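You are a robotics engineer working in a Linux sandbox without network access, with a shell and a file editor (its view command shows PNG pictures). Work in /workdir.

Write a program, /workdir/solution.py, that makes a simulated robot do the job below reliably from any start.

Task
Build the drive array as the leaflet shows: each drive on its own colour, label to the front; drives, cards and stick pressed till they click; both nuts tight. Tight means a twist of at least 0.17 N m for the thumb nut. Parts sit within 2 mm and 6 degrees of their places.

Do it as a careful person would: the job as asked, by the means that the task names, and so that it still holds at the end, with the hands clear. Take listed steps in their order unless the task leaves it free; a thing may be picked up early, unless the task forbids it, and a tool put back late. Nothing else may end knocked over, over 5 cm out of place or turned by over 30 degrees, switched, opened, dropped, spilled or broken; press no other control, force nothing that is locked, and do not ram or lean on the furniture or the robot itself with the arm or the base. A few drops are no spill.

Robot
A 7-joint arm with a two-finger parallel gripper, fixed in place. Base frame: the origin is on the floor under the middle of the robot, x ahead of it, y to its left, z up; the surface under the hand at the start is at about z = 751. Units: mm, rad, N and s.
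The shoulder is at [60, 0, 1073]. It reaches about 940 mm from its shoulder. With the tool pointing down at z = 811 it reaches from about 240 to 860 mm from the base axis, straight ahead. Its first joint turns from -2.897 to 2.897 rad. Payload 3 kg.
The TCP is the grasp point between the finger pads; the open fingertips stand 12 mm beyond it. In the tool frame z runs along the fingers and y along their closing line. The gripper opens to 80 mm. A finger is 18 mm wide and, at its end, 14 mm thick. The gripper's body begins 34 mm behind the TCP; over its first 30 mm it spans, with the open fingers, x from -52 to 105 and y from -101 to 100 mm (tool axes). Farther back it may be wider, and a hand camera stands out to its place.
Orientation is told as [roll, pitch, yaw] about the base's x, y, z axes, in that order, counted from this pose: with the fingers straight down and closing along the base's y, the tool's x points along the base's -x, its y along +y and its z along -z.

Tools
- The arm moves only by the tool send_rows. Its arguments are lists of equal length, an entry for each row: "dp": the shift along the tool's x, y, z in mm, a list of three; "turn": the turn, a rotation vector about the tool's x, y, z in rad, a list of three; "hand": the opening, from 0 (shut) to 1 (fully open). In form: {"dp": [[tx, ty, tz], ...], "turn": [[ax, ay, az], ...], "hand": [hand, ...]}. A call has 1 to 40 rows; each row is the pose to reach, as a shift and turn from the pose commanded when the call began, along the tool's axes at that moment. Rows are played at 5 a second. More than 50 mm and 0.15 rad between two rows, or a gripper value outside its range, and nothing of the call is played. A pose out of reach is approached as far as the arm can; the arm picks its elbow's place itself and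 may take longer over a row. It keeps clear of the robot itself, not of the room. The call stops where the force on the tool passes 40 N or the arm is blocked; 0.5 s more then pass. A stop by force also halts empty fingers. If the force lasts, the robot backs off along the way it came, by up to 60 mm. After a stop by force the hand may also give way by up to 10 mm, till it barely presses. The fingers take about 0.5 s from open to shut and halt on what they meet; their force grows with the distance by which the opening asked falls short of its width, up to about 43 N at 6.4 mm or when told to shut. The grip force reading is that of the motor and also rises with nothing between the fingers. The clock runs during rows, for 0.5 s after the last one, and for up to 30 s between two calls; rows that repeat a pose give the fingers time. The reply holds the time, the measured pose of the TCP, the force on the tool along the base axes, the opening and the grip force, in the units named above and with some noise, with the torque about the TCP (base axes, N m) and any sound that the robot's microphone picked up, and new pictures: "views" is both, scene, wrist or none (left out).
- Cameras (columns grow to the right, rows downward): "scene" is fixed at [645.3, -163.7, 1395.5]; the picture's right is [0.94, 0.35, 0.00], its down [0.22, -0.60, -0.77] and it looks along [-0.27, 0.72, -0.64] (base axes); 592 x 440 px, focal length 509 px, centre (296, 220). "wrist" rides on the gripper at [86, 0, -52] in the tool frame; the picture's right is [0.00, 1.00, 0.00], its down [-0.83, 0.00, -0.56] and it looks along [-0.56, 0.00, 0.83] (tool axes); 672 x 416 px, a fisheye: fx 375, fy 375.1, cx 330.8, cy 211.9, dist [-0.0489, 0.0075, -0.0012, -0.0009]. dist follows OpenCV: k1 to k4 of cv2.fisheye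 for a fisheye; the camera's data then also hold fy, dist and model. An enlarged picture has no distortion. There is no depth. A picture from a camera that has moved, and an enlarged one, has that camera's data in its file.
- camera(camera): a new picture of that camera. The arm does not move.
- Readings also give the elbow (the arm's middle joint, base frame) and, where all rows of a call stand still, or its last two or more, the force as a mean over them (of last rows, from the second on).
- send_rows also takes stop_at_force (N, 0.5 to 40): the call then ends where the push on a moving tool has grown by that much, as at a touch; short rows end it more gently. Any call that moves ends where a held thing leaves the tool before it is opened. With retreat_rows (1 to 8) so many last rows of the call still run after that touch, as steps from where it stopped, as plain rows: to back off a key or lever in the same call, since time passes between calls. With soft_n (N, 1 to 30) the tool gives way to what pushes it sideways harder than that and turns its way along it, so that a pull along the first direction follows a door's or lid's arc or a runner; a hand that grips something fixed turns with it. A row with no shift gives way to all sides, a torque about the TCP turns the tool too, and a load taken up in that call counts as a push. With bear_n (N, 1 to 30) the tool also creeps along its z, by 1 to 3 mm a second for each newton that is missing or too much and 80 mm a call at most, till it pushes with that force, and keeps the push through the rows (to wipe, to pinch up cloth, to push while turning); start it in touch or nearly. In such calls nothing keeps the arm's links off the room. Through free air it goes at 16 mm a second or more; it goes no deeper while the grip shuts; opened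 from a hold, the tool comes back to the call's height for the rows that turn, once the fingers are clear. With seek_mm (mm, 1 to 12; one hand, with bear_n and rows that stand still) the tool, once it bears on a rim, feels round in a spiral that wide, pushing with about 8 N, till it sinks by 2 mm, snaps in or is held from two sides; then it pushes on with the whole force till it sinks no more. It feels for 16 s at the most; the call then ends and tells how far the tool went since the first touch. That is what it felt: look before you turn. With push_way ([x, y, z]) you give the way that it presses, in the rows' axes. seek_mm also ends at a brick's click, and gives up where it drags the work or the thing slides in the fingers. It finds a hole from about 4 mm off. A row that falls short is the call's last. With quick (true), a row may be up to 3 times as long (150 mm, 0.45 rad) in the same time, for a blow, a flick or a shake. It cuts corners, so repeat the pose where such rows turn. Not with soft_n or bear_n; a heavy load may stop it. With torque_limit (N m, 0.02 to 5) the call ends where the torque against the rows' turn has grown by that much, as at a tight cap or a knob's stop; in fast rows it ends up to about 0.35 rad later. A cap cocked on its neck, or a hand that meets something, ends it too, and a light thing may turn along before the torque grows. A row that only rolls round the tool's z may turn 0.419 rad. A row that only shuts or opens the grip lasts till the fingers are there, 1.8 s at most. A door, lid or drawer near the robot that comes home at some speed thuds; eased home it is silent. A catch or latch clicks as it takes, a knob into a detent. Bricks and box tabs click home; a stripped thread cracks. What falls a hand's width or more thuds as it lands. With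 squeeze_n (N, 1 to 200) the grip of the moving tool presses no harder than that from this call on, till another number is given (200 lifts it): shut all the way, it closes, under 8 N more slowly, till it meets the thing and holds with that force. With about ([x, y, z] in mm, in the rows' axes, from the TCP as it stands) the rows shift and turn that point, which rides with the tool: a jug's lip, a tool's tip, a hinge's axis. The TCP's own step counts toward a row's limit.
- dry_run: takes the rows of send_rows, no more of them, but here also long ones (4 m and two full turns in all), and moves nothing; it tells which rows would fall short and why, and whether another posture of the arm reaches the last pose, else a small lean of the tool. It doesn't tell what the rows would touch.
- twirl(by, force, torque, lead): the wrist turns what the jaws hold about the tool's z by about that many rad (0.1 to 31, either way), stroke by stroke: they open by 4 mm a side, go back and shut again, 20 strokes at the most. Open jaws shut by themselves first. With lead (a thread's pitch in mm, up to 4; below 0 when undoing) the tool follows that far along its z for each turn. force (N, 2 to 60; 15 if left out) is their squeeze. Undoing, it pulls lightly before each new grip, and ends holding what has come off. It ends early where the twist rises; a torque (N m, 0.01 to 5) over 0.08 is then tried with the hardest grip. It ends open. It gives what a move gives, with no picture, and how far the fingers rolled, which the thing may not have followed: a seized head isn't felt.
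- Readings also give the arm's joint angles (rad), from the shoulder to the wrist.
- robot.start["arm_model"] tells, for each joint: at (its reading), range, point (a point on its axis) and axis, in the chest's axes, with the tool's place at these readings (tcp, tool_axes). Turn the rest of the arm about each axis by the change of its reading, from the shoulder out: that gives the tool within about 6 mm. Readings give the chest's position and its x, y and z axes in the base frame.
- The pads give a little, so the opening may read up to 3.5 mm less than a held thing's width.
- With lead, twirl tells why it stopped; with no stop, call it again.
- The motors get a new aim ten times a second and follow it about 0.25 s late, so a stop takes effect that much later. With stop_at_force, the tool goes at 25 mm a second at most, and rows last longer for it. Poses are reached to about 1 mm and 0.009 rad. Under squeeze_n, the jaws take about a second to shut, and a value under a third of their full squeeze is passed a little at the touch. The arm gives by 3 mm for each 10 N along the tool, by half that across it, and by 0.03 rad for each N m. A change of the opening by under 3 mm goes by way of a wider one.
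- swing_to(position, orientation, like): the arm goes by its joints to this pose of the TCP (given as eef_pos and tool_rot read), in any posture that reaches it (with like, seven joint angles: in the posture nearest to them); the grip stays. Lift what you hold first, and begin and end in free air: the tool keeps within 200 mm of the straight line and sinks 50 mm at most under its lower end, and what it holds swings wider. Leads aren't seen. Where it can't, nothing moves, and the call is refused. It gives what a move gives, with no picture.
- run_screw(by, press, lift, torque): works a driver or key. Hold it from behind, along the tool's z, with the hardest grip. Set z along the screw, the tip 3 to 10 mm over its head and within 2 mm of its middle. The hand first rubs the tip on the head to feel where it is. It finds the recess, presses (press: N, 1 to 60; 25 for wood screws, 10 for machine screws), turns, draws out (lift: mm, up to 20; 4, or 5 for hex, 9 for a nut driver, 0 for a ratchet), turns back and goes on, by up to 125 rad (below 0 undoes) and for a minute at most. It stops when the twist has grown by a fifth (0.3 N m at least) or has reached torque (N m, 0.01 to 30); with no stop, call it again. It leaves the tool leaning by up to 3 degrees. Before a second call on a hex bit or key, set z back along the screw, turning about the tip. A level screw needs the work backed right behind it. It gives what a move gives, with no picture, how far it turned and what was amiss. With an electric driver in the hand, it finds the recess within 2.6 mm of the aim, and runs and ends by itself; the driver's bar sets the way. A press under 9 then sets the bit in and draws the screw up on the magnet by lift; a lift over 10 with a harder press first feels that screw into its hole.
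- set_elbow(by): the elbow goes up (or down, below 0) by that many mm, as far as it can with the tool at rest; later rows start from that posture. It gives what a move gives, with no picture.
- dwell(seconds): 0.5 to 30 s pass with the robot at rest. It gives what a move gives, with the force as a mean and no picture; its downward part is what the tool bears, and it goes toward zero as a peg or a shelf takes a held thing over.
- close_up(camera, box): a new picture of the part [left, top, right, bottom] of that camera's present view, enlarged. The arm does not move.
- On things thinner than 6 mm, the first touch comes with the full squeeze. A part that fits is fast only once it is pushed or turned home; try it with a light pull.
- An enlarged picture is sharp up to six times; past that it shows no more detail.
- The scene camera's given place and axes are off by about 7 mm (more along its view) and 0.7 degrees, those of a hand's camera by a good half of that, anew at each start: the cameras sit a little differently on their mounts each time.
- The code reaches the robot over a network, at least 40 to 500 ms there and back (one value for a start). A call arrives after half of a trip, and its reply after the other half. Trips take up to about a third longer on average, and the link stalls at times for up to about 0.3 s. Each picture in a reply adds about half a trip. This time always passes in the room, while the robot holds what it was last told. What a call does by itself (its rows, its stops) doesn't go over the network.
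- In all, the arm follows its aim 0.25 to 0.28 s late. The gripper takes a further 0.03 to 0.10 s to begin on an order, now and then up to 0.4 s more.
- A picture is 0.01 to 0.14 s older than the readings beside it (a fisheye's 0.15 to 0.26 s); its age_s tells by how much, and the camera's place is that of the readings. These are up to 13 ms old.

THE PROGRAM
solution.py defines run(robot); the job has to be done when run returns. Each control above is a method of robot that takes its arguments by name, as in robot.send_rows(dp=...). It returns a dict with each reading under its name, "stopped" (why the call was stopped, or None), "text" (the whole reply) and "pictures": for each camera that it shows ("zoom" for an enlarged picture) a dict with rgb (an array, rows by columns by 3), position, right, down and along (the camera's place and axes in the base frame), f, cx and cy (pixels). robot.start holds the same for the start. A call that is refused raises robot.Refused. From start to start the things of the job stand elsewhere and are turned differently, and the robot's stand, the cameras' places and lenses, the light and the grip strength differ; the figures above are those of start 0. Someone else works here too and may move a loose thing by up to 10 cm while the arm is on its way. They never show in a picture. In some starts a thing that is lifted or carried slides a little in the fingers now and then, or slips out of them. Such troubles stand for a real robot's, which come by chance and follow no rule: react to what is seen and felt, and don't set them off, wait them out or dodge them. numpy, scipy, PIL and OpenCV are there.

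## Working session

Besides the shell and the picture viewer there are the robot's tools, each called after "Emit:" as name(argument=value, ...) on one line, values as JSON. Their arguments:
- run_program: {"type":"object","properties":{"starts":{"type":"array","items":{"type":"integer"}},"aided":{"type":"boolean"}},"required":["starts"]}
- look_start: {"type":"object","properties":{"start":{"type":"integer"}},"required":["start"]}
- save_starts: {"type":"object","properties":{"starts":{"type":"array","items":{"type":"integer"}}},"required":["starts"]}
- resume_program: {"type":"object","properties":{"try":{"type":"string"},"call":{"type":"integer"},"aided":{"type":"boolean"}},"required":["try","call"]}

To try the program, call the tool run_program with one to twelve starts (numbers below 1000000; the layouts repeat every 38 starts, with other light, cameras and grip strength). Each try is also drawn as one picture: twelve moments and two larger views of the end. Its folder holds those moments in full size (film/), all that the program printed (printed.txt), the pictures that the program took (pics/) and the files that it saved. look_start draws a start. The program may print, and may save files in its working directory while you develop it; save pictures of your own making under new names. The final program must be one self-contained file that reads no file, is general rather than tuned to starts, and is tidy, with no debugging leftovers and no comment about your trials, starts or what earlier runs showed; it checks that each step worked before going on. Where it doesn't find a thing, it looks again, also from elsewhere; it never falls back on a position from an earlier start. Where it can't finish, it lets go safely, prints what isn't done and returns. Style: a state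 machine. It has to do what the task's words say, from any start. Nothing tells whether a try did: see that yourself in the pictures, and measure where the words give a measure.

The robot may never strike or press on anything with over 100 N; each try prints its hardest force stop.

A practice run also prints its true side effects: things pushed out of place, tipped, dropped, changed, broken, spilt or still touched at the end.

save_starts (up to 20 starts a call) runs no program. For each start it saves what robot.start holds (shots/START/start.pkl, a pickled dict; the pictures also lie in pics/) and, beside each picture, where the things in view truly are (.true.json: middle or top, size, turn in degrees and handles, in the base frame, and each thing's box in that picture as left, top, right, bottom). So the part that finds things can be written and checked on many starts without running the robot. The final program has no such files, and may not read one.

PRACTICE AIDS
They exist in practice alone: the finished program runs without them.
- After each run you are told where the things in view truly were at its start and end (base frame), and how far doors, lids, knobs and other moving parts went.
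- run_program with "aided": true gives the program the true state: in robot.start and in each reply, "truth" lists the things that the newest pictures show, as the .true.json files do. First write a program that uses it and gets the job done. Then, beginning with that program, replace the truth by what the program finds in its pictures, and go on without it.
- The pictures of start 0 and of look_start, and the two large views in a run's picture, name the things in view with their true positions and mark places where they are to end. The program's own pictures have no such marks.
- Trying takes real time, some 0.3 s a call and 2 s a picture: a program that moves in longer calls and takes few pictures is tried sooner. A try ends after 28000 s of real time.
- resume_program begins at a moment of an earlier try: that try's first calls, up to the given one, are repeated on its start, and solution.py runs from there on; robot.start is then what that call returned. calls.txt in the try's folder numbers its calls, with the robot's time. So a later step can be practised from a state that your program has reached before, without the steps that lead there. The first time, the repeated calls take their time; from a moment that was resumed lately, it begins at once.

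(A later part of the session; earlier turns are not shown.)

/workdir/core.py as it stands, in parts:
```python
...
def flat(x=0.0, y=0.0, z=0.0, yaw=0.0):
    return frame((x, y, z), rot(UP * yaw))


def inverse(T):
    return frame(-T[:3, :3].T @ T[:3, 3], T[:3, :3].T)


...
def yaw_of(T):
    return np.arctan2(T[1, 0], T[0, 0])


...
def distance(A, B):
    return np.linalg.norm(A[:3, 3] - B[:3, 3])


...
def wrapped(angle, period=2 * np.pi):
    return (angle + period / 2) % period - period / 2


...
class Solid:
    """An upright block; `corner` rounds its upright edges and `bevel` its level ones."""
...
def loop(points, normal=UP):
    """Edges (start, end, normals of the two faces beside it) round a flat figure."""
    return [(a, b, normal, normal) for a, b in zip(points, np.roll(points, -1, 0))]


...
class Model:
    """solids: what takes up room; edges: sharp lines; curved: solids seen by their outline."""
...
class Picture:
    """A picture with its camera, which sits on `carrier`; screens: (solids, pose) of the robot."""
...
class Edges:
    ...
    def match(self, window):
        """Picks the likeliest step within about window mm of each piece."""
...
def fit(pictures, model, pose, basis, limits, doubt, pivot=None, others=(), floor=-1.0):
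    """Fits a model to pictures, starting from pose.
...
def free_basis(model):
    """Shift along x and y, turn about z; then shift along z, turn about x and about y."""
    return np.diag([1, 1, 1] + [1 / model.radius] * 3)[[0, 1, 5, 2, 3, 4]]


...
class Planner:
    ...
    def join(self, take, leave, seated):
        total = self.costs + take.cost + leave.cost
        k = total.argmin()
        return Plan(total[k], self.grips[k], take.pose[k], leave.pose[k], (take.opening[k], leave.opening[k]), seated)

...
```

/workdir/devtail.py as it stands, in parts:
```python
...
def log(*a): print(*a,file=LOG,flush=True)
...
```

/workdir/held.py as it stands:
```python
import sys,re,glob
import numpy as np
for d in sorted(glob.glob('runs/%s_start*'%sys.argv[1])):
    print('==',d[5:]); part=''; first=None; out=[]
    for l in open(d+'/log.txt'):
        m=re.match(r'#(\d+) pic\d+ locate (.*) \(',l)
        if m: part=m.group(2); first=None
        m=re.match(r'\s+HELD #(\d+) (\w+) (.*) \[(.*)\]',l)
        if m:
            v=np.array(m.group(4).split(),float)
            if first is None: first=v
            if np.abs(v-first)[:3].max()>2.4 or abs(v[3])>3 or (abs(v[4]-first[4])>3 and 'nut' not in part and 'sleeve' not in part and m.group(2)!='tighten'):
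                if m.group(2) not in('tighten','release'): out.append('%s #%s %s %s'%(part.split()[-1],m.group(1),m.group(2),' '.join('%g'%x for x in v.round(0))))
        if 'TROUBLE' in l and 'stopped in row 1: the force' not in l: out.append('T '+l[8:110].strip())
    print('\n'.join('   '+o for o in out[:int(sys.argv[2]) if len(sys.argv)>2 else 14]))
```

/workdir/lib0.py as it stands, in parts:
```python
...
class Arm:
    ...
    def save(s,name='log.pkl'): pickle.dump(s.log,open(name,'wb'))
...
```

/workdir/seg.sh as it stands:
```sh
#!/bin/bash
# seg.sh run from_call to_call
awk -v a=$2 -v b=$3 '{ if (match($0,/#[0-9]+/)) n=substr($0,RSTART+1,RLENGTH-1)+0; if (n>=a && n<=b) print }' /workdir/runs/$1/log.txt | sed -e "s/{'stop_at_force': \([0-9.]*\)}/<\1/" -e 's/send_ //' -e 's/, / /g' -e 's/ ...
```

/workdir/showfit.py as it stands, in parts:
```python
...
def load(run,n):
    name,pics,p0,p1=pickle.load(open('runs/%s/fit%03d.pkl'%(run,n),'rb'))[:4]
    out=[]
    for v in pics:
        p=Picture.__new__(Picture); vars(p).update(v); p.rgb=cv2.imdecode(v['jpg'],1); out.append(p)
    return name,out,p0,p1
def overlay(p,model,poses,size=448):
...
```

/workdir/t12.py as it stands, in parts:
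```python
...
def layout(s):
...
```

```bash
cd /workdir; around(){ n=$(grep -B1 -m1 "TROUBLE $2" runs/027_start$1/log.txt | grep -o '#[0-9]*' | head -1 | tr -d '#'); echo "== S$1 $2"; W=200 ./seg.sh 027_start$1 $((n-$3)) $((n+$4)); }; around 16 fan 3 20 | grep -v fit; around 24 dust 8 3; around 28 orange 9 0; echo == 24 nut; W=200 ./seg.sh 027_start24 603 612; echo == 24 card;  ./seg.sh 027_start24 126 146; echo == 34 card; ./seg.sh 027_start34 140 173
```

```text
== S16 fan
 #229 3 F [-0.28 0.22 0.1] o 59.5 
 HELD #230k black fan [-0.6 -1.2 -22.9 0. 0.]
 #230 5 <5 F [-0.4 -0.4 -0.5] o 0.0 stopped in row 5: the held thing left the tool; the commanded pose is now the measured one
TROUBLE fan ('it did not come free (stopped in row 5: the held thing left the tool; the commanded pose is now the measured one)' 'locate')
 load -0.16
#230 locate fan (447s)
TROUBLE fan ('not found' 'survey')
 plan 0.3 w60 lean14 pad [0. 0. 55.5] [73.7 67.7] True []
#230 skip (447s)
#232 choose (449s)
#232 locate first comb (449s)
 plan 3.0 w20 lean14 pad [2.3 33. 55.5] [34. 34.] False []
#239 pick (462s)
 #240 3 F [-0.05 0.14 0.07] o 33.8 
 #241 8 F [0.06 -0.07 -0.05] o 33.8 
 #246 3 F [0.19 0.24 -0.03] o 19.7 
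 HELD #247k guide comb [2.4 0.1 -0.1 0. -0.4]
 #248 8 F [-0.14 0.06 -1.01] o 19.7 
 load 0.96
#248 carry (468s)
== S24 dust
 #159 3 <5 F [-0.2 -0.5 0.1] o 74.1 stops so far: 1 the hardest at 42 N
 #160 2 <5 F [0.0 -0.9 0.1] o 74.1 stops so far: 1 the hardest at 42 N
 #161 4 <5 F [-0.2 0.2 0.3] o 74.1 stops so far: 1 the hardest at 42 N
 #162 2 <5 F [0.1 -0.2 0.0] o 74.1 stops so far: 1 the hardest at 42 N
 #163 3 F [-0.12 0.08 -0.01] o 59.4 stops so far: 1 the hardest at 42 N
 HELD #164k white dust filter [-0.8 -0.4 -0.1 0. 0.2]
 #164 5 <5 F [0.1 0.7 -0.8] o 59.4 stops so far: 1 the hardest at 42 N
 #165 8 F [0.07 0.09 -0.23] o 59.4 stops so far: 1 the hardest at 42 N
 load 0.26
#165 carry (371s)
 #166 10 <8 F [0.9 0.5 0.5] o 59.4 stops so far: 1 the hardest at 42 N
 TRUTH #167 carry white dust filter [525. 450. 782.] 173.0 180
 #167 swing 0 F [-0.2 0.4 -0.3] o 0.0 heard: thud | stops so far: 1 the hardest at 42 N | stopped: the held thing left the tool; the commanded pose is now the measured one
TROUBLE dust filter ('the arm was stopped on its way (the held thing left the tool; the commanded pose is now the measured one)' 'recover')
#167 skip (379s)
 #168 3 F [-0.11 -0.04 0.01] o 74.1 stops so far: 1 the hardest at 42 N
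 #169 1 <8 F [-0.08 -0.14 -0.04] o 74.1 stops so far: 1 the hardest at 42 N
#169 choose (380s)
#169 locate orange stick (380s)
 #170 swing 0 F [0.0 0.5 -0.2] o 74.1 stops so far: 1 the hardest at 42 N
== S28 orange
 #202 2 F [-0.11 -0.29 0.0] o 7.6 rel [-0.8 -0.1 33.3] r[0.1 0.1 0.1] 
 fit 36 stick 2 q0.60 [37 24] d [2.8 0.2 0.2] r[0.2 -3.2 -0.1]
 fit 37 chassis 1 q0.99 [111] d [0.3 0. 0.] r[0. 0. 0.]
#205 insert (420s)
 #206 2 <5 F [0.1 0.3 0.0] o 7.6 rel [0. 0.8 24.7] r[0.1 0.1 0.1] 
 #207 2 <5 F [-1.0 0.0 0.2] o 7.6 rel [0.4 -0.4 18.9] r[0.1 0.2 0.1] 
 #208 1 <5 F [-0.1 0.0 -0.8] o 7.6 rel [0.7 -0.3 14.2] r[0.1 0.1 0.1] 
 #209 12 <16 F [-0.4 -1.6 10.6] o 7.6 rel [1.9 -0.6 9.4] r[0. -0.2 0.1] 
 #210 17 <16 F [-1.5 -0.2 3.8] o 7.6 rel [3.9 -0.7 9.7] r[0.1 -0.5 0.2] STOP
 #211 22 <30 F [-1.5 -2.9 5.7] o 7.6 rel [7.1 -1.1 9.7] r[0. -1. 0.2] STOP
TROUBLE orange stick ('it does not go in' 'end')
#211 skip (435s)
== 24 nut
 #603 2 <5 F [-0.1 0.9 0.9] o 38.4 stops so far: 1 the hardest at 42 N
 #604 2 <5 F [-0.2 -0.7 0.0] o 38.4 stops so far: 1 the hardest at 42 N
 #605 3 F [-0.32 -0.04 0.19] o 22.9 stops so far: 1 the hardest at 42 N
 HELD #606k thumb nut [-4. 1.2 -19.2 14. 77.]
 #606 5 <5 F [-0.7 0.1 0.3] o 24.0 stops so far: 1 the hardest at 42 N
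 HELD #607k thumb nut [-0.8 0.4 -21.1 0. 76.]
 #607 8 F [-0.1 -0.17 0.04] o 0.0 stops so far: 1 the hardest at 42 N | stopped in row 2: the held thing left the tool; the commanded pose is now the measured one
 load -0.01
#607 carry (978s)
 #608 11 <8 F [-0.4 0.1 0.0] o 0.0 stops so far: 1 the hardest at 42 N
 #609 swing 0 F [0.1 -0.4 -0.2] o 0.0 stops so far: 1 the hardest at 42 N
 #610 1 <5 F [0.1 -0.2 -0.3] o 0.0 stops so far: 1 the hardest at 42 N
#610 align (982s)
 #611 2 F [0.38 0.29 0.31] o 0.0 rel [0.8 0.2 35.1] r[-0.2 -0.1 -0.1] stops so far: 1 the hardest at 42 N
 fit 98 nut 2 q0.00 [] d [0. -5.9 3.4] r[-9.1 -0. 0.]
TROUBLE first thumb nut ('it is not in the fingers' 'search')
== 24 card
 #127 3 F [0.68 -0.83 -0.17] o 1.0 
 HELD #128k red controller card [-3.7 -0.9 -0.1 0. -0.4]
 #129 8 F [0.0 0.07 -0.52] o 1.0 
 load 0.63
#129 carry (319s)
 HELD #131 carry red controller card [-3.8 -1.4 0.3 11. 0.3]
 HELD #132 carry red controller card [-4.2 -1.1 0.4 0. 0.1]
#133 align (331s)
 #134 2 F [0.29 0.18 -0.29] o 1.0 rel [-0.2 1.4 29.9] r[0.3 -0.1 0.3] 
 fit 24 card 2 q0.95 [59] d [0.2 -1.2 -1.4] r[0. -0. -0.1]
 fit 25 chassis 1 q0.99 [240] d [0.4 -0.5 -0.] r[0. 0. -0.1]
#137 insert (335s)
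 #138 2 <5 F [-0.1 -0.7 0.1] o 1.0 rel [0.8 -0.2 22.5] r[0.2 -0.1 -0.2] 
 #139 2 <5 F [-0.7 0.2 -1.5] o 1.0 rel [0.7 -0.3 16.8] r[0.2 -0.1 -0.2] 
 #140 2 <5 F [0.3 0.2 -0.5] o 1.0 rel [0.6 -0.1 10.5] r[0.2 -0.1 -0.2] 
 HELD #141 insert red controller card [-4.7 0.4 0.4 2. 0.8]
 #141 11 <16 F [-3.7 -2.2 8.6] o 1.2 rel [1.6 -0.1 3.7] r[0.4 0.1 -0.4] 
 #142 11 <16 F [-1.4 -5.6 22.2] o 1.3 rel [2.5 -1.3 -0.2] r[0.1 -0.1 -0.3] 
 HELD #143 insert red controller card [-5.5 0.8 2.3 4. 0.7]
 #143 12 <30 F [-3.7 -5.8 4.8] o 1.3 rel [2.6 -1.7 -0.3] r[-0. 0.5 -0.2] stops so far: 1 the hardest at 42 N | stopped in row 11: the force on the tool passed its limit a
#143 release (346s)
 HELD #144 release red controller card [-2.8 0.4 2.4 5. 0.5]
 #144 3 F [-0.37 -0.05 -0.06] o 9.7 rel [1. -1.6 -0.4] r[-0. 1. -0.] stops so far: 1 the hardest at 42 N
 #145 5 <5 F [-0.2 -0.4 0.3] o 9.7 stops so far: 1 the hardest at 42 N
#145 check (349s)
 #146 6 <8 F [-0.1 -0.7 -1.2] o 79.8 stops so far: 1 the hardest at 42 N
== 34 card
#145 pick (325s)
 #146 3 F [-0.03 -0.19 0.1] o 15.7 
 #147 8 F [0.0 -0.08 0.08] o 15.7 
 #152 3 F [0.87 -0.54 0.11] o 1.1 
 HELD #153k red controller card [-3.6 2.6 -13.4 6. 0.4]
 #154 8 F [0.12 -0.19 -0.46] o 0.4 
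 load 0.54
#154 carry (332s)
 HELD #156 carry red controller card [-3.3 4. -14.7 8. 0.5]
#157 align (342s)
 #158 2 F [0.07 -0.23 -0.27] o 0.4 rel [-1.8 0.5 30.2] r[0. -0.2 0.3] 
 fit 27 card 2 q0.65 [41 46] d [-0. 4.1 -0.2] r[2.2 -0.1 -0.]
 fit 28 chassis 1 q0.96 [245] d [-0.2 -0.1 -0.] r[-0. -0. 0.2]
#161 insert (347s)
 #162 2 <5 F [0.2 0.2 -1.1] o 0.4 rel [0.7 0.6 22.4] r[0. -0.1 -0.1] 
 #163 2 <5 F [0.5 -0.6 0.8] o 0.4 rel [0.5 0.2 20.7] r[-0.1 -0.1 0.] STOP
 #164 21 <16 F [-1.0 0.9 0.7] o 0.4 rel [0.5 -0.9 18.4] r[-0.2 0.2 -0.1] STOP
 HELD #165 insert red controller card [-4.1 -1.9 -9.7 3. 0.1]
 #165 3 {'bear_n': 10 'seek_mm': 4 'push_way': [0.12 0.0 0.99]} F [-0.3 1.35 6.81] o 0.5 rel [1. 2.3 12.7] r[-2.1 0.2 0.3] the tool went since the first touch: [2.0 -4.8 
 #166 3 F [0.0 -0.44 0.28] o 0.5 rel [0.8 2.3 12.7] r[-2.1 0.2 0.3] 
 #167 2 <16 F [-0.4 -2.7 8.7] o 0.5 rel [0.4 2.3 12.5] r[-2.3 0.4 0.4] 
 #168 3 F [0.06 -2.07 9.17] o 0.5 rel [0.5 2.4 12.5] r[-2.3 0.4 0.4] 
 #169 2 <16 F [0.4 -2.7 14.8] o 0.5 rel [-0.9 2.2 11.5] r[-2.5 0.4 0.4] 
 #170 19 <16 F [-2.1 -1.5 1.8] o 1.0 rel [-2. 2. 11.3] r[-2.4 0.3 0.2] STOP
 HELD #171 insert red controller card [-0.8 -1.6 -9.2 6. 0.7]
 #171 24 <30 F [-4.1 -4.7 5.5] o 1.3 rel [-5.4 2.1 11.3] r[-2.5 0.3 -0.2] heard: snap | STOP
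TROUBLE red controller card ('it does not go in' 'end')
#171 skip (366s)
 #172 11 <8 F [-4.2 -0.6 1.2] o 1.2 rel [-4.1 2.2 11.5] r[-2.4 -0.4 -0.1] STOP
TROUBLE red controller card ("the arm was stopped on its way (stopped in row 1: the force on the tool changed by as much as was asked; the commanded pose now lies on the 
#172 skip (367s)
 #173 11 <8 F [-3.2 -1.5 0.2] o 1.2 rel [-4.2 2.7 11.1] r[-2. -0. -0.2] STOP
TROUBLE red controller card ("the arm was stopped on its way (stopped in row 1: the force on the tool changed by as much as was asked; the commanded pose now lies on the 
#173 skip (368s)
```

```bash
cd /workdir; cat > moved.py <<'EOF'
import sys,re,glob
KEY={'card':'controller'}
for d in sorted(glob.glob('runs/%s_start*'%sys.argv[1])):
    part=''; out=[]
    for l in open(d+'/log.txt'):
        m=re.match(r'#(\d+) pic\d+ locate (.*) \(',l)
        if m: part=m.group(2)
        m=re.match(r'\s+TRUTH #(\d+) (\w+) (.*) \[(.*)\] (.*)',l)
        if m:
            same=any(w in m.group(3) for w in part.split()[-1:]+['memory']*('memory' in part)) and ('drive' not in part or part.split()[0] in m.group(3))
            if not same or m.group(2) in('locate','survey'): out.append('%s #%s %s [%s] %s (at %s)'%(m.group(3),m.group(1),m.group(2),' '.join(m.group(4).split()),m.group(5),part))
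    print('==',d[5:],len(out)); print('\n'.join('   '+o for o in out[:int(sys.argv[2]) if len(sys.argv)>2 else 6]))
EOF
python3 moved.py 027 5; grep -h "left the tool" runs/027_start34/log.txt | grep -v TROUBLE | cut -c1-200; grep HELD runs/027_start34/log.txt | tail -22 | cut -c1-90
```

```text
== 027_start16 0

== 027_start19 0

== 027_start21 0

== 027_start24 1
   red controller card #279 release [400. 433. 800.] 62.0 5 (at first comb)
== 027_start28 0

== 027_start34 15
   purple cache battery #183 skip [392. 563. 787.] -157.0 0 (at red controller card)
   array chassis #199 skip [309. 486. 826.] -157.0 0 (at red controller card)
   purple cache battery #211 skip [395. 563. 787.] -157.0 0 (at red controller card)
   array chassis #232 skip [311. 486. 828.] -158.0 1 (at red controller card)
   purple cache battery #232 skip [397. 562. 790.] -157.0 1 (at red controller card)
== 027_start35 1
   white dust filter #128 pick [556. 215. 788.] -46.0 0 (at red controller card)
== 027_start5 0

    #768 send_ 11 {'stop_at_force': 8} t1441 F [0.1, -0.9, 0.3] Q [0.0, 0.02, 0.03] o 0.0  stopped in row 6: the held thing left the tool; the commanded pose is now the measured one
    HELD #233 skip red controller card [-4.1  1.  -8.3  0.   0.6]
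    HELD #234 skip red controller card [-4.1  1.4 -8.1  2.   0.5]
    HELD #253 pick white dust filter [-0.3  0.   1.   1.   0.3]
    HELD #350 pick black fan [ 0.6 -0.   0.9  0.   0.4]
    HELD #385 pick guide comb [ 2.5 -0.  -0.3  0.   0.3]
    HELD #388 carry guide comb [ 2.   0.5 -0.3  5.   0.4]
    HELD #389 carry guide comb [ 1.7 -1.2 -1.4  3.   0.6]
    HELD #437 pick guide comb [ 2.1 -0.2 -0.6  0.  -0.4]
    HELD #440 carry guide comb [ 1.7  0.5 -0.7 10.   0. ]
    HELD #441 carry guide comb [ 2.7  0.2 -0.2  0.   0.3]
    HELD #487 pick long sleeve [ -0.3  -0.8   0.5   0.  -25. ]
    HELD #535 pick long sleeve [-0.1  0.2  0.4  0.  38.9]
    HELD #571 pick green array drive [ 0.2 -0.1  0.7  1.   0.1]
    HELD #619 pick blue array drive [-0.3  0.8  0.1  0.   0.7]
    HELD #622 carry blue array drive [-0.1  2.9 -0.7  0.  -0.1]
    HELD #667 pick yellow array drive [-0.1  0.1  0.6  0.   0.4]
    HELD #692 pick red array drive [-0.2  0.1 -7.3  0.  -0.1]
    HELD #695 carry red array drive [  0.   -0.3 -14.2   0.   -0.4]
    HELD #717 pick top plate [-0.  -0.  -0.3  0.  -0.5]
    HELD #766 pick thumb nut [ -0.5   0.4   0.9   0.  -54.1]
    HELD #785 pick thumb nut [ 0.  -1.2  0.4  0.  14.2]
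    HELD #810 pick thumb nut [ 0.5 -0.5 -0.1  1.  14.1]
```

```bash
cd /workdir; cat > t18.py <<'EOF'
from t12 import *
import glob,re
for d in sorted(glob.glob('runs/%s_start*'%sys.argv[1])):
    s=int(d.split('start')[1]); C,parts=layout(s%38)
    f=sorted(glob.glob(d+'/snap*.pkl'),key=lambda f:int(re.findall(r'snap(\d+)',f)[0]))[1]; D=pickle.load(open(f,'rb')); out=[]
    for v in D['parts']:
        if v['pose'] is None: out.append(v['name']+' NONE'); continue
        c=[p for p in parts if p.kind==v['kind'] and (p.kind!='drive' or p.name==v['name'])]
        p=min(c,key=lambda p:distance(p.pose,v['pose'])); e=distance(p.pose,v['pose']); a=np.degrees(wrapped(yaw_of(v['pose'])-yaw_of(p.pose),2*np.pi/p.turns)) if p.turns else 0
        if e>5 or abs(a)>6: out.append('%s %.0fmm %.0fdeg %s'%(v['name'],e,a,np.round(v.get('facing',[]),2)))
    print(s,D['scene']['surveys'],'chassis %.1f'%distance(C,D['scene']['chassis']),out)
EOF
python3 t18.py 027; grep -h "plan.*True \[.*[0-9]" runs/027_start{16,21,5}/log.txt | sed 's/.*True//' | tr '\n' ' '
```

```text
16 1 chassis 0.7 ['green drive 2mm 179deg [0.13 0.25]']
19 1 chassis 1.7 ['green drive 2mm 179deg [0.22 0.2 ]']
21 1 chassis 1.1 ['red controller card 2mm 179deg [0.02 0.04]', 'green drive 2mm 179deg [0.25 0.18]', 'blue drive 3mm 179deg [ 0.04 -0.04]']
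24 1 chassis 0.5 ['green drive 2mm 179deg [0.09 0.25]']
28 1 chassis 0.7 []
34 1 chassis 0.3 []
35 1 chassis 0.5 ['green drive 1mm 180deg [0.25 0.25]']
5 1 chassis 0.7 ['green drive 0mm 179deg [0.25 0.28]']
 [0.04 0.92]  [0.25 0.1 ]  [ 0.1  -0.08]  [1.22 0.03]  [0.45 0.16]  [0.25 0.05]  [0.08 0.17]  [ 0.08 -0.15]  [0.86 0.18]  [0.25 0.25]  [0.05 0.95]  [0.05 0.21]  [ 0.06 -0.15]  [0.62 0.05]  [0.61 0.13] 
```

```bash
cd /workdir; grep -n "fit [0-9]* drive [12]" runs/027_start21/log.txt | awk '{print $3,$5,$6}' | tr '\n' ';'; python3 - <<'EOF'
import sys; sys.argv=['x']
from showfit import *
import re
ims=[]
for run in ('027_start21','027_start16'):
    ns=[int(m) for m in re.findall(r'fit (\d+) drive 1 ',open('runs/%s/log.txt'%run).read())]
    for n in ns[0:8:2][:3]:
        name,pics,p0,p1=load(run,n); ims.append(cv2.resize(np.uint8(255*(pics[0].rgb/255.)**0.8),(448,448),interpolation=cv2.INTER_AREA))
Image.fromarray(np.vstack([np.hstack(ims[:3]),np.hstack(ims[3:6])])).save('tmp/v.png')
EOF
```

```text
57 1 q0.92;58 2 q0.93;59 1 q0.96;60 2 q0.96;62 2 q1.00;63 1 q0.86;64 2 q0.76;65 1 q1.00;66 2 q0.98;68 2 q0.97;69 1 q0.75;70 2 q0.87;71 1 q0.97;72 2 q0.99;74 2 q1.00;75 1 q0.80;76 2 q0.86;77 1 q0.97;78 2 q1.00;80 2 q1.00;
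```

View /workdir/tmp/v.png

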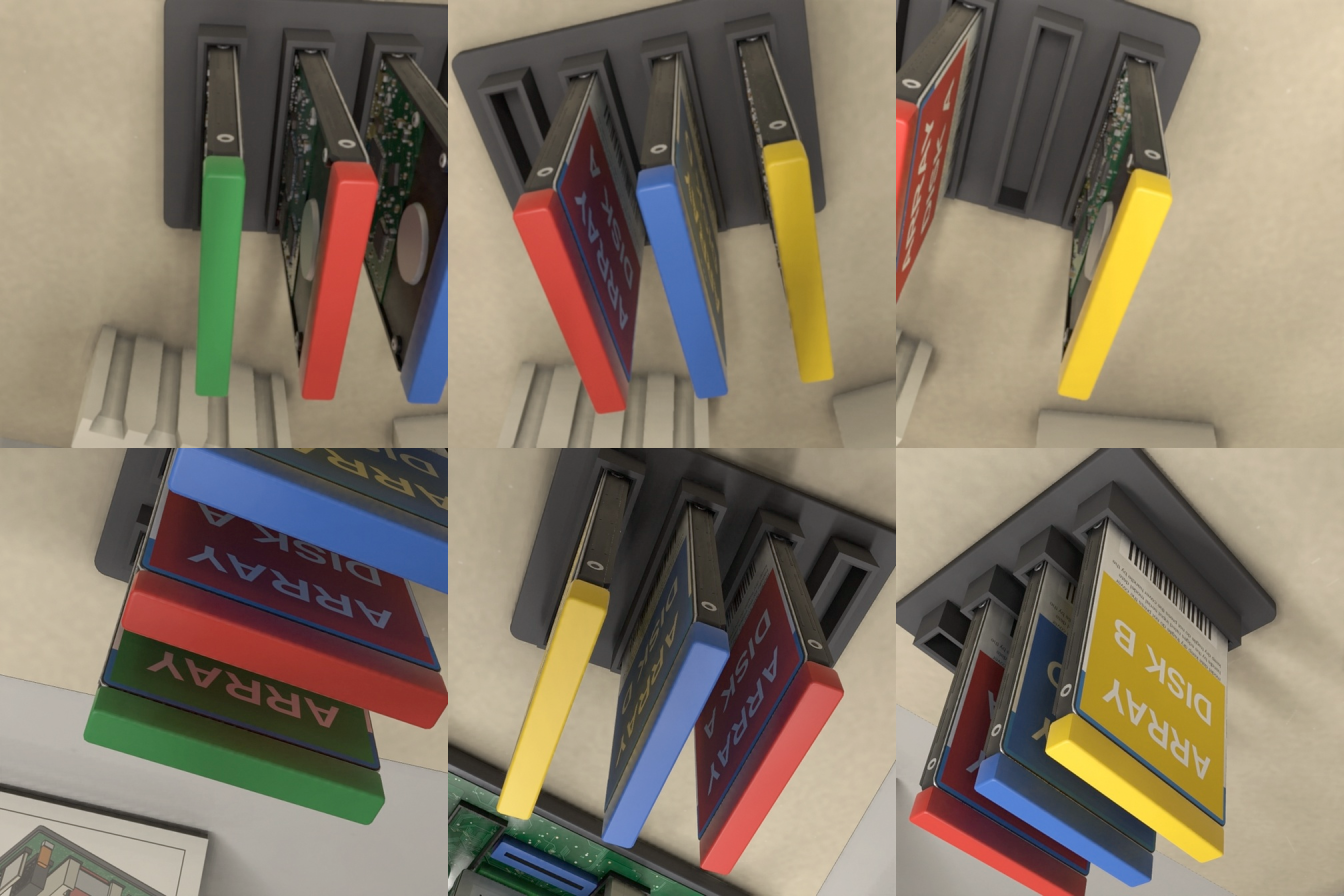

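```bash
cd /workdir
cat > sn.py <<'EOF'
from showfit import *
import glob,re
np.set_printoptions(precision=2,suppress=True,linewidth=200)
def unpacked(v):
    p=Picture.__new__(Picture); vars(p).update(v); p.rgb=cv2.imdecode(v['jpg'],1); return p
def snaps(run): return sorted(int(re.findall(r'snap(\d+)',f)[0]) for f in glob.glob('runs/%s/snap*.pkl'%run))[1:]
def snap(run,n=None):
    z=pickle.load(open('runs/%s/snap0.pkl'%run,'rb')); d=pickle.load(open('runs/%s/snap%d.pkl'%(run,n or snaps(run)[0]),'rb'))
    d['pics']=[unpacked(v) for v in z['pics']]; d['start']=z['start']
    d['scenepic']=Picture(z['start']['pictures']['scene'],np.eye(4),d['eyes']['mounts']['scene'],[])
    return d
def sheet(ims,w=3):
    while len(ims)%w: ims.append(ims[0]*0)
    Image.fromarray(np.vstack([np.hstack(ims[i:i+w]) for i in range(0,len(ims),w)])).save('tmp/v.png')
EOF
cat > t19.py <<'EOF'
from sn import *
def leaflet(W=420,H=297):
    up=np.array([0,-0.5,0.866]); c=[np.array([x,0,0])+h*up for x,h in ((-W/2,0),(W/2,0),(W/2,H),(-W/2,H))]
    return Model([Solid(W,1,-2,-1)],loop(np.array(c),np.array([0,.866,.5])),step=12)
if __name__=='__main__':
    ims=[]
    for run in sys.argv[1:]:
        d=snap(run); m=leaflet(); P=d['pics']+[d['scenepic']]; T=d['mat']@flat(-60,-260)
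        f=fit(P,m,T,free_basis(m)[:3],[50,30,28],[30,20,20],pivot=np.zeros(3)); R=inverse(d['mat'])@f.pose
        print(run,round(f.quality,2),R[:3,3],np.degrees(yaw_of(R)),[len(e.points) for e in f.edges])
        for p in (P[2],P[-1]):
            o=overlay(p,m,[T,f.pose],660); ims.append(o[:490])
    sheet(ims[:4],2)
EOF
python3 t19.py 027_start21 027_start5 027_start16 027_start19 027_start24 027_start28 027_start34 027_start35
```

```text
027_start21 0.68 [ -27.98 -249.49    0.  ] -0.5614020470890653 [23, 24, 22, 10, 120]
027_start5 0.96 [ -17.11 -273.47    0.  ] -2.9267098289527875 [27, 17, 11, 75]
027_start16 0.86 [ -50.33 -251.      0.  ] -2.2985405740638076 [28, 42, 42, 2, 19, 120]
027_start19 0.55 [ -54.47 -249.15    0.  ] 1.0894114987615335 [21, 45, 3, 42, 19, 120]
027_start24 0.86 [ -52.01 -275.71    0.  ] -1.2481577504304515 [19, 9, 42, 18, 112]
027_start28 0.42 [ -43.3  -249.78    0.  ] -0.9354135201206585 [13, 29, 31, 12, 113]
027_start34 0.54 [ -84.95 -266.97    0.  ] 5.937488548165933 [8, 23, 41, 16, 104]
027_start35 0.49 [ -81.23 -267.64    0.  ] -0.6720901210124798 [21, 22, 6, 12, 120]
```

View /workdir/tmp/v.png

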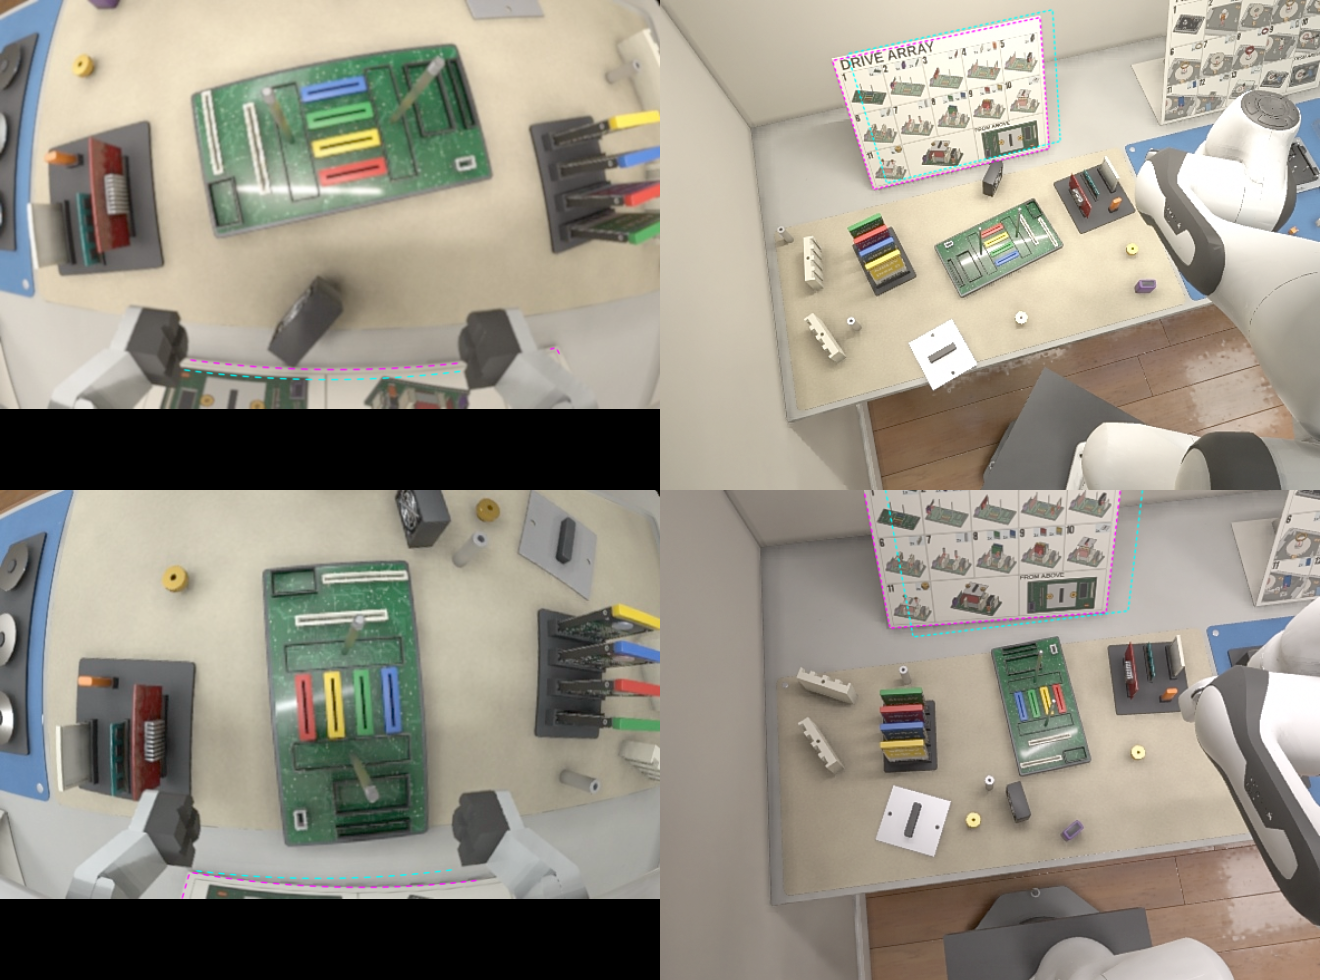

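```bash
cd /workdir && wc -l src/*.py && cat build.sh dev.sh devtail.py
```

```text
   86 src/10_head.py
  187 src/20_models.py
  230 src/30_vision.py
  155 src/35_finder.py
  204 src/40_arm.py
  137 src/50_room.py
  194 src/55_parts.py
  204 src/60_sight.py
  252 src/70_job.py
 1649 total
#!/bin/bash
# build.sh [dev tail]
cd /workdir; cat src/*.py > core.py; cat core.py $1 > solution.py
#!/bin/bash
# dev.sh [run_folder call] ["only list"]
cd /workdir; ./build.sh devtail.py
if [ -n "$1" ] && [ "$1" != "-" ]; then echo "RESUME=('/workdir/runs/$1',$2)" >> solution.py; fi
if [ -n "$3" ]; then echo "ONLY=$3" >> solution.py; fi
python3 -c "import ast;ast.parse(open('solution.py').read())"

# ---- development wrapper
import pickle, time, os, traceback
np.set_printoptions(precision=2, suppress=True, linewidth=220)
import sys,types
_M=types.ModuleType('core'); sys.modules['core']=_M
for _c in (Solid,Model,Plan,Grip): _c.__module__='core'; setattr(_M,_c.__name__,_c)
LOG=open('log.txt','w'); T0=time.time()
def log(*a): print(*a,file=LOG,flush=True)
def brief(T): return '%s r%s'%(T[:3,3].round(1),np.degrees(rotvec(T[:3,:3])).round(1))
class Spy:
    def __init__(s,robot,n=0): s.r=robot; s.n=n; s.start=robot.start; s.Refused=robot.Refused; s.job=None; s.pics=0; s.inhand=None
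    def __getattr__(s,name):
        def call(**kw):
            try: r=getattr(s.r,name)(**kw)
            except s.Refused as e: log('    REFUSED',name,str(e)[:200]); s.n+=1; raise
            s.n+=1
            if 'truth' in r and s.job: watch(s,r)
            if 'eef_pos' not in r: s.pics+=1; return r
            extra=[l for l in r['text'].split('\n') if l.split(':')[0] not in ('t','eef_pos','tool_rot','contact_force','wrist_torque','opening','grip_force','joint angles','elbow','chest position','chest axes','mean force','mean torque') and not l.startswith('joints allow')]
            extra=['STOP' if l.startswith('stopped in row') and 'as much as was asked' in l else l for l in extra]
            opts={k:(np.round(v,2).tolist()) for k,v in kw.items() if k not in('dp','turn','hand','like','orientation','position')}
            j=s.job; rel=''
            if j and j.held is not None and j.goal is not None and j.state not in('pick','carry'):
                T=shifted(frame(r['eef_pos'],Rotation.from_euler('xyz',r['tool_rot']).as_matrix()@TOOL_DOWN),j.arm.bias)@j.held
                rel='rel '+brief(inverse(j.goal)@T)
            if extra or rel or (j and j.state=='pick'):
                log('    #%d %s'%(s.n,name[:5]),len(kw.get('dp',())),opts or '','t%.0f'%r['t'],'F',r.get('mean force',r['contact_force']),'Q',r.get('mean torque',r['wrist_torque']),'o',r['opening'],rel,' | '.join(extra)[:400])
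            return r
        return call
SEEN=[]; KEY={'card':'controller'}
def watch(s,r):
    j=s.job; things=r['truth']; things=things.get('things',things) if isinstance(things,dict) else things
    tool=frame(r['eef_pos'],Rotation.from_euler('xyz',r['tool_rot']).as_matrix()@TOOL_DOWN) if 'eef_pos' in r else j.arm.read
    for t in things:
        c=np.array(t['centre']); rel=apply(inverse(tool),c)
        if j.held is not None and KEY.get(j.part.kind,j.part.kind) in t['name'] and np.linalg.norm(rel-apply(j.held,j.part.model.middle))<25:
            d=apply(inverse(tool@j.held),c)-j.part.model.middle; v=np.r_[d,t.get('tilt',0),np.degrees(wrapped(np.radians(t['yaw'])-yaw_of(tool@j.held),np.pi))]
            if getattr(s,'inhand',None) is None or s.inhand[0] is not j.held or np.abs(v-s.inhand[1]).max()>1.9: log('    HELD #%d'%s.n,j.state,t['name'],v.round(1)); s.inhand=(j.held,v)
            SEEN.append((t['name'],c,t['yaw'],t.get('tilt',0))); del SEEN[:-400]
        elif not any(n==t['name'] and np.linalg.norm(c-p)<2.5 and abs(wrapped(y-t['yaw'],360))<4 and abs(k-t.get('tilt',0))<4 for n,p,y,k in SEEN+FIRST):
            if any(n==t['name'] for n,*_ in FIRST) and s.n>32: log('    TRUTH #%d'%s.n,j.state,t['name'],c,t['yaw'],t.get('tilt'))
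            FIRST.append((t['name'],c,t['yaw'],t.get('tilt',0)))
FIRST=[]
def packed(p): return dict({a:b for a,b in vars(p).items() if a not in('tone','rgb','past_robot')},jpg=cv2.imencode('.jpg',p.rgb,[1,95])[1])
def unpacked(v):
    p=Picture.__new__(Picture); vars(p).update(v); p.rgb=cv2.imdecode(v['jpg'],1); return p
_fit=fit; FITS=[]
def fit(pictures,model,pose,*a,**k):
    f=_fit(pictures,model,pose,*a,**k)
    if len(pictures)<=3 and pictures[0].dist is None:
        name=next((n for n,m in MODELS.items() if m is model),'?')
        log('    fit',len(FITS),name,len(pictures),'q%.2f'%f.quality,[len(e.points) for e in f.edges],'d',brief(inverse(pose)@f.pose),'sd',f.spread.round(1))
        FITS.append(0); pickle.dump((name,[packed(p) for p in pictures],pose,f.pose),open('fit%03d.pkl'%(len(FITS)-1),'wb'))
    return f
def snapshot(job,spy):
    sc=job.scene; d=dict(n=spy.n,arm={k:v for k,v in vars(job.arm).items() if k not in('robot','chain')},
        job={k:v for k,v in vars(job).items() if k not in('robot','arm','scene','part')},mat=sc.room.mat,part=sc.parts.index(job.part) if job.part else None,
        scene={k:v for k,v in vars(sc).items() if k not in('arm','eyes','parts','room','pictures')},eyes=dict(mounts=sc.eyes.mounts,casts=sc.eyes.casts),
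        parts=[{k:v for k,v in vars(p).items() if k not in('model',)} for p in sc.parts])
    if not os.path.exists('snap0.pkl'): pickle.dump(dict(start=spy.start,pics=[packed(p) for p in sc.pictures]),open('snap0.pkl','wb'))
    pickle.dump(d,open('snap%d.pkl'%spy.n,'wb'))
def restore(robot,folder,n):
    z=pickle.load(open(folder+'/snap0.pkl','rb')); d=pickle.load(open(folder+'/snap%d.pkl'%n,'rb'))
    spy=Spy(robot,n); spy.start=z['start']; job=Job(spy); vars(job.arm).update(d['arm']); vars(job).update(d['job']); sc=job.scene; vars(sc).update(d['scene']); vars(sc.eyes).update(d['eyes'])
    sc.room=Room(job.arm.chain,d['mat']); sc.pictures=[unpacked(v) for v in z['pics']]; order=[]
    for v in d['parts']:
        p=next(p for p in sc.parts if p.name==v['name']); vars(p).update({k:x for k,x in v.items() if k not in('entry','click','seats','weight')}); order.append(p)
    if d['part'] is not None: job.part=order[d['part']]
    return spy,job
RESUME=None; ONLY=None; HOOK=None
def run(robot):
    if RESUME: spy,job=restore(robot,*RESUME)
    else: spy=Spy(robot); job=Job(spy)
    spy.job=job; last=None
    if HOOK: return HOOK(job)
    while job.state!='end':
        st=job.state
        if st in('choose','insert','tighten','align','pick'): snapshot(job,spy)
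        if st=='choose':
            if last=='survey':
                log('mount',job.scene.eyes.mounts,'chassis',brief(job.scene.chassis),'mat',brief(job.scene.room.mat))
                for p in job.scene.parts: log('  ',p.name,None if p.pose is None else brief(p.pose),np.round(getattr(p,'facing',[]),2))
            if ONLY: job.scene.parts.sort(key=lambda p:not any(k in p.name for k in ONLY))
            if ONLY and all(p.done for p in job.scene.parts if any(k in p.name for k in ONLY)): break
        log('#%d pic%d %s %s (%.0fs)'%(spy.n,spy.pics,st,job.part.name if job.part and st=='locate' else '',time.time()-T0))
        try: job.step()
        except Exception: log(traceback.format_exc()); print('CRASH',traceback.format_exc()[-400:]); break
        if st=='locate' and job.plan: h=job.plan.grip.hold; log('    plan %.1f w%.0f lean%.0f pad'%(job.plan.cost,job.plan.grip.width,np.degrees(lean_of(h))),apply(h,PAD).round(1),np.round(job.plan.openings,1),job.plan.seated,np.round(getattr(job.part,'facing',[]),2))
        if st=='pick': log('    load %.2f'%getattr(job,'load',0))
        last=st
    print('done',sum(p.done for p in job.scene.parts),'real %.0fs'%(time.time()-T0))
```

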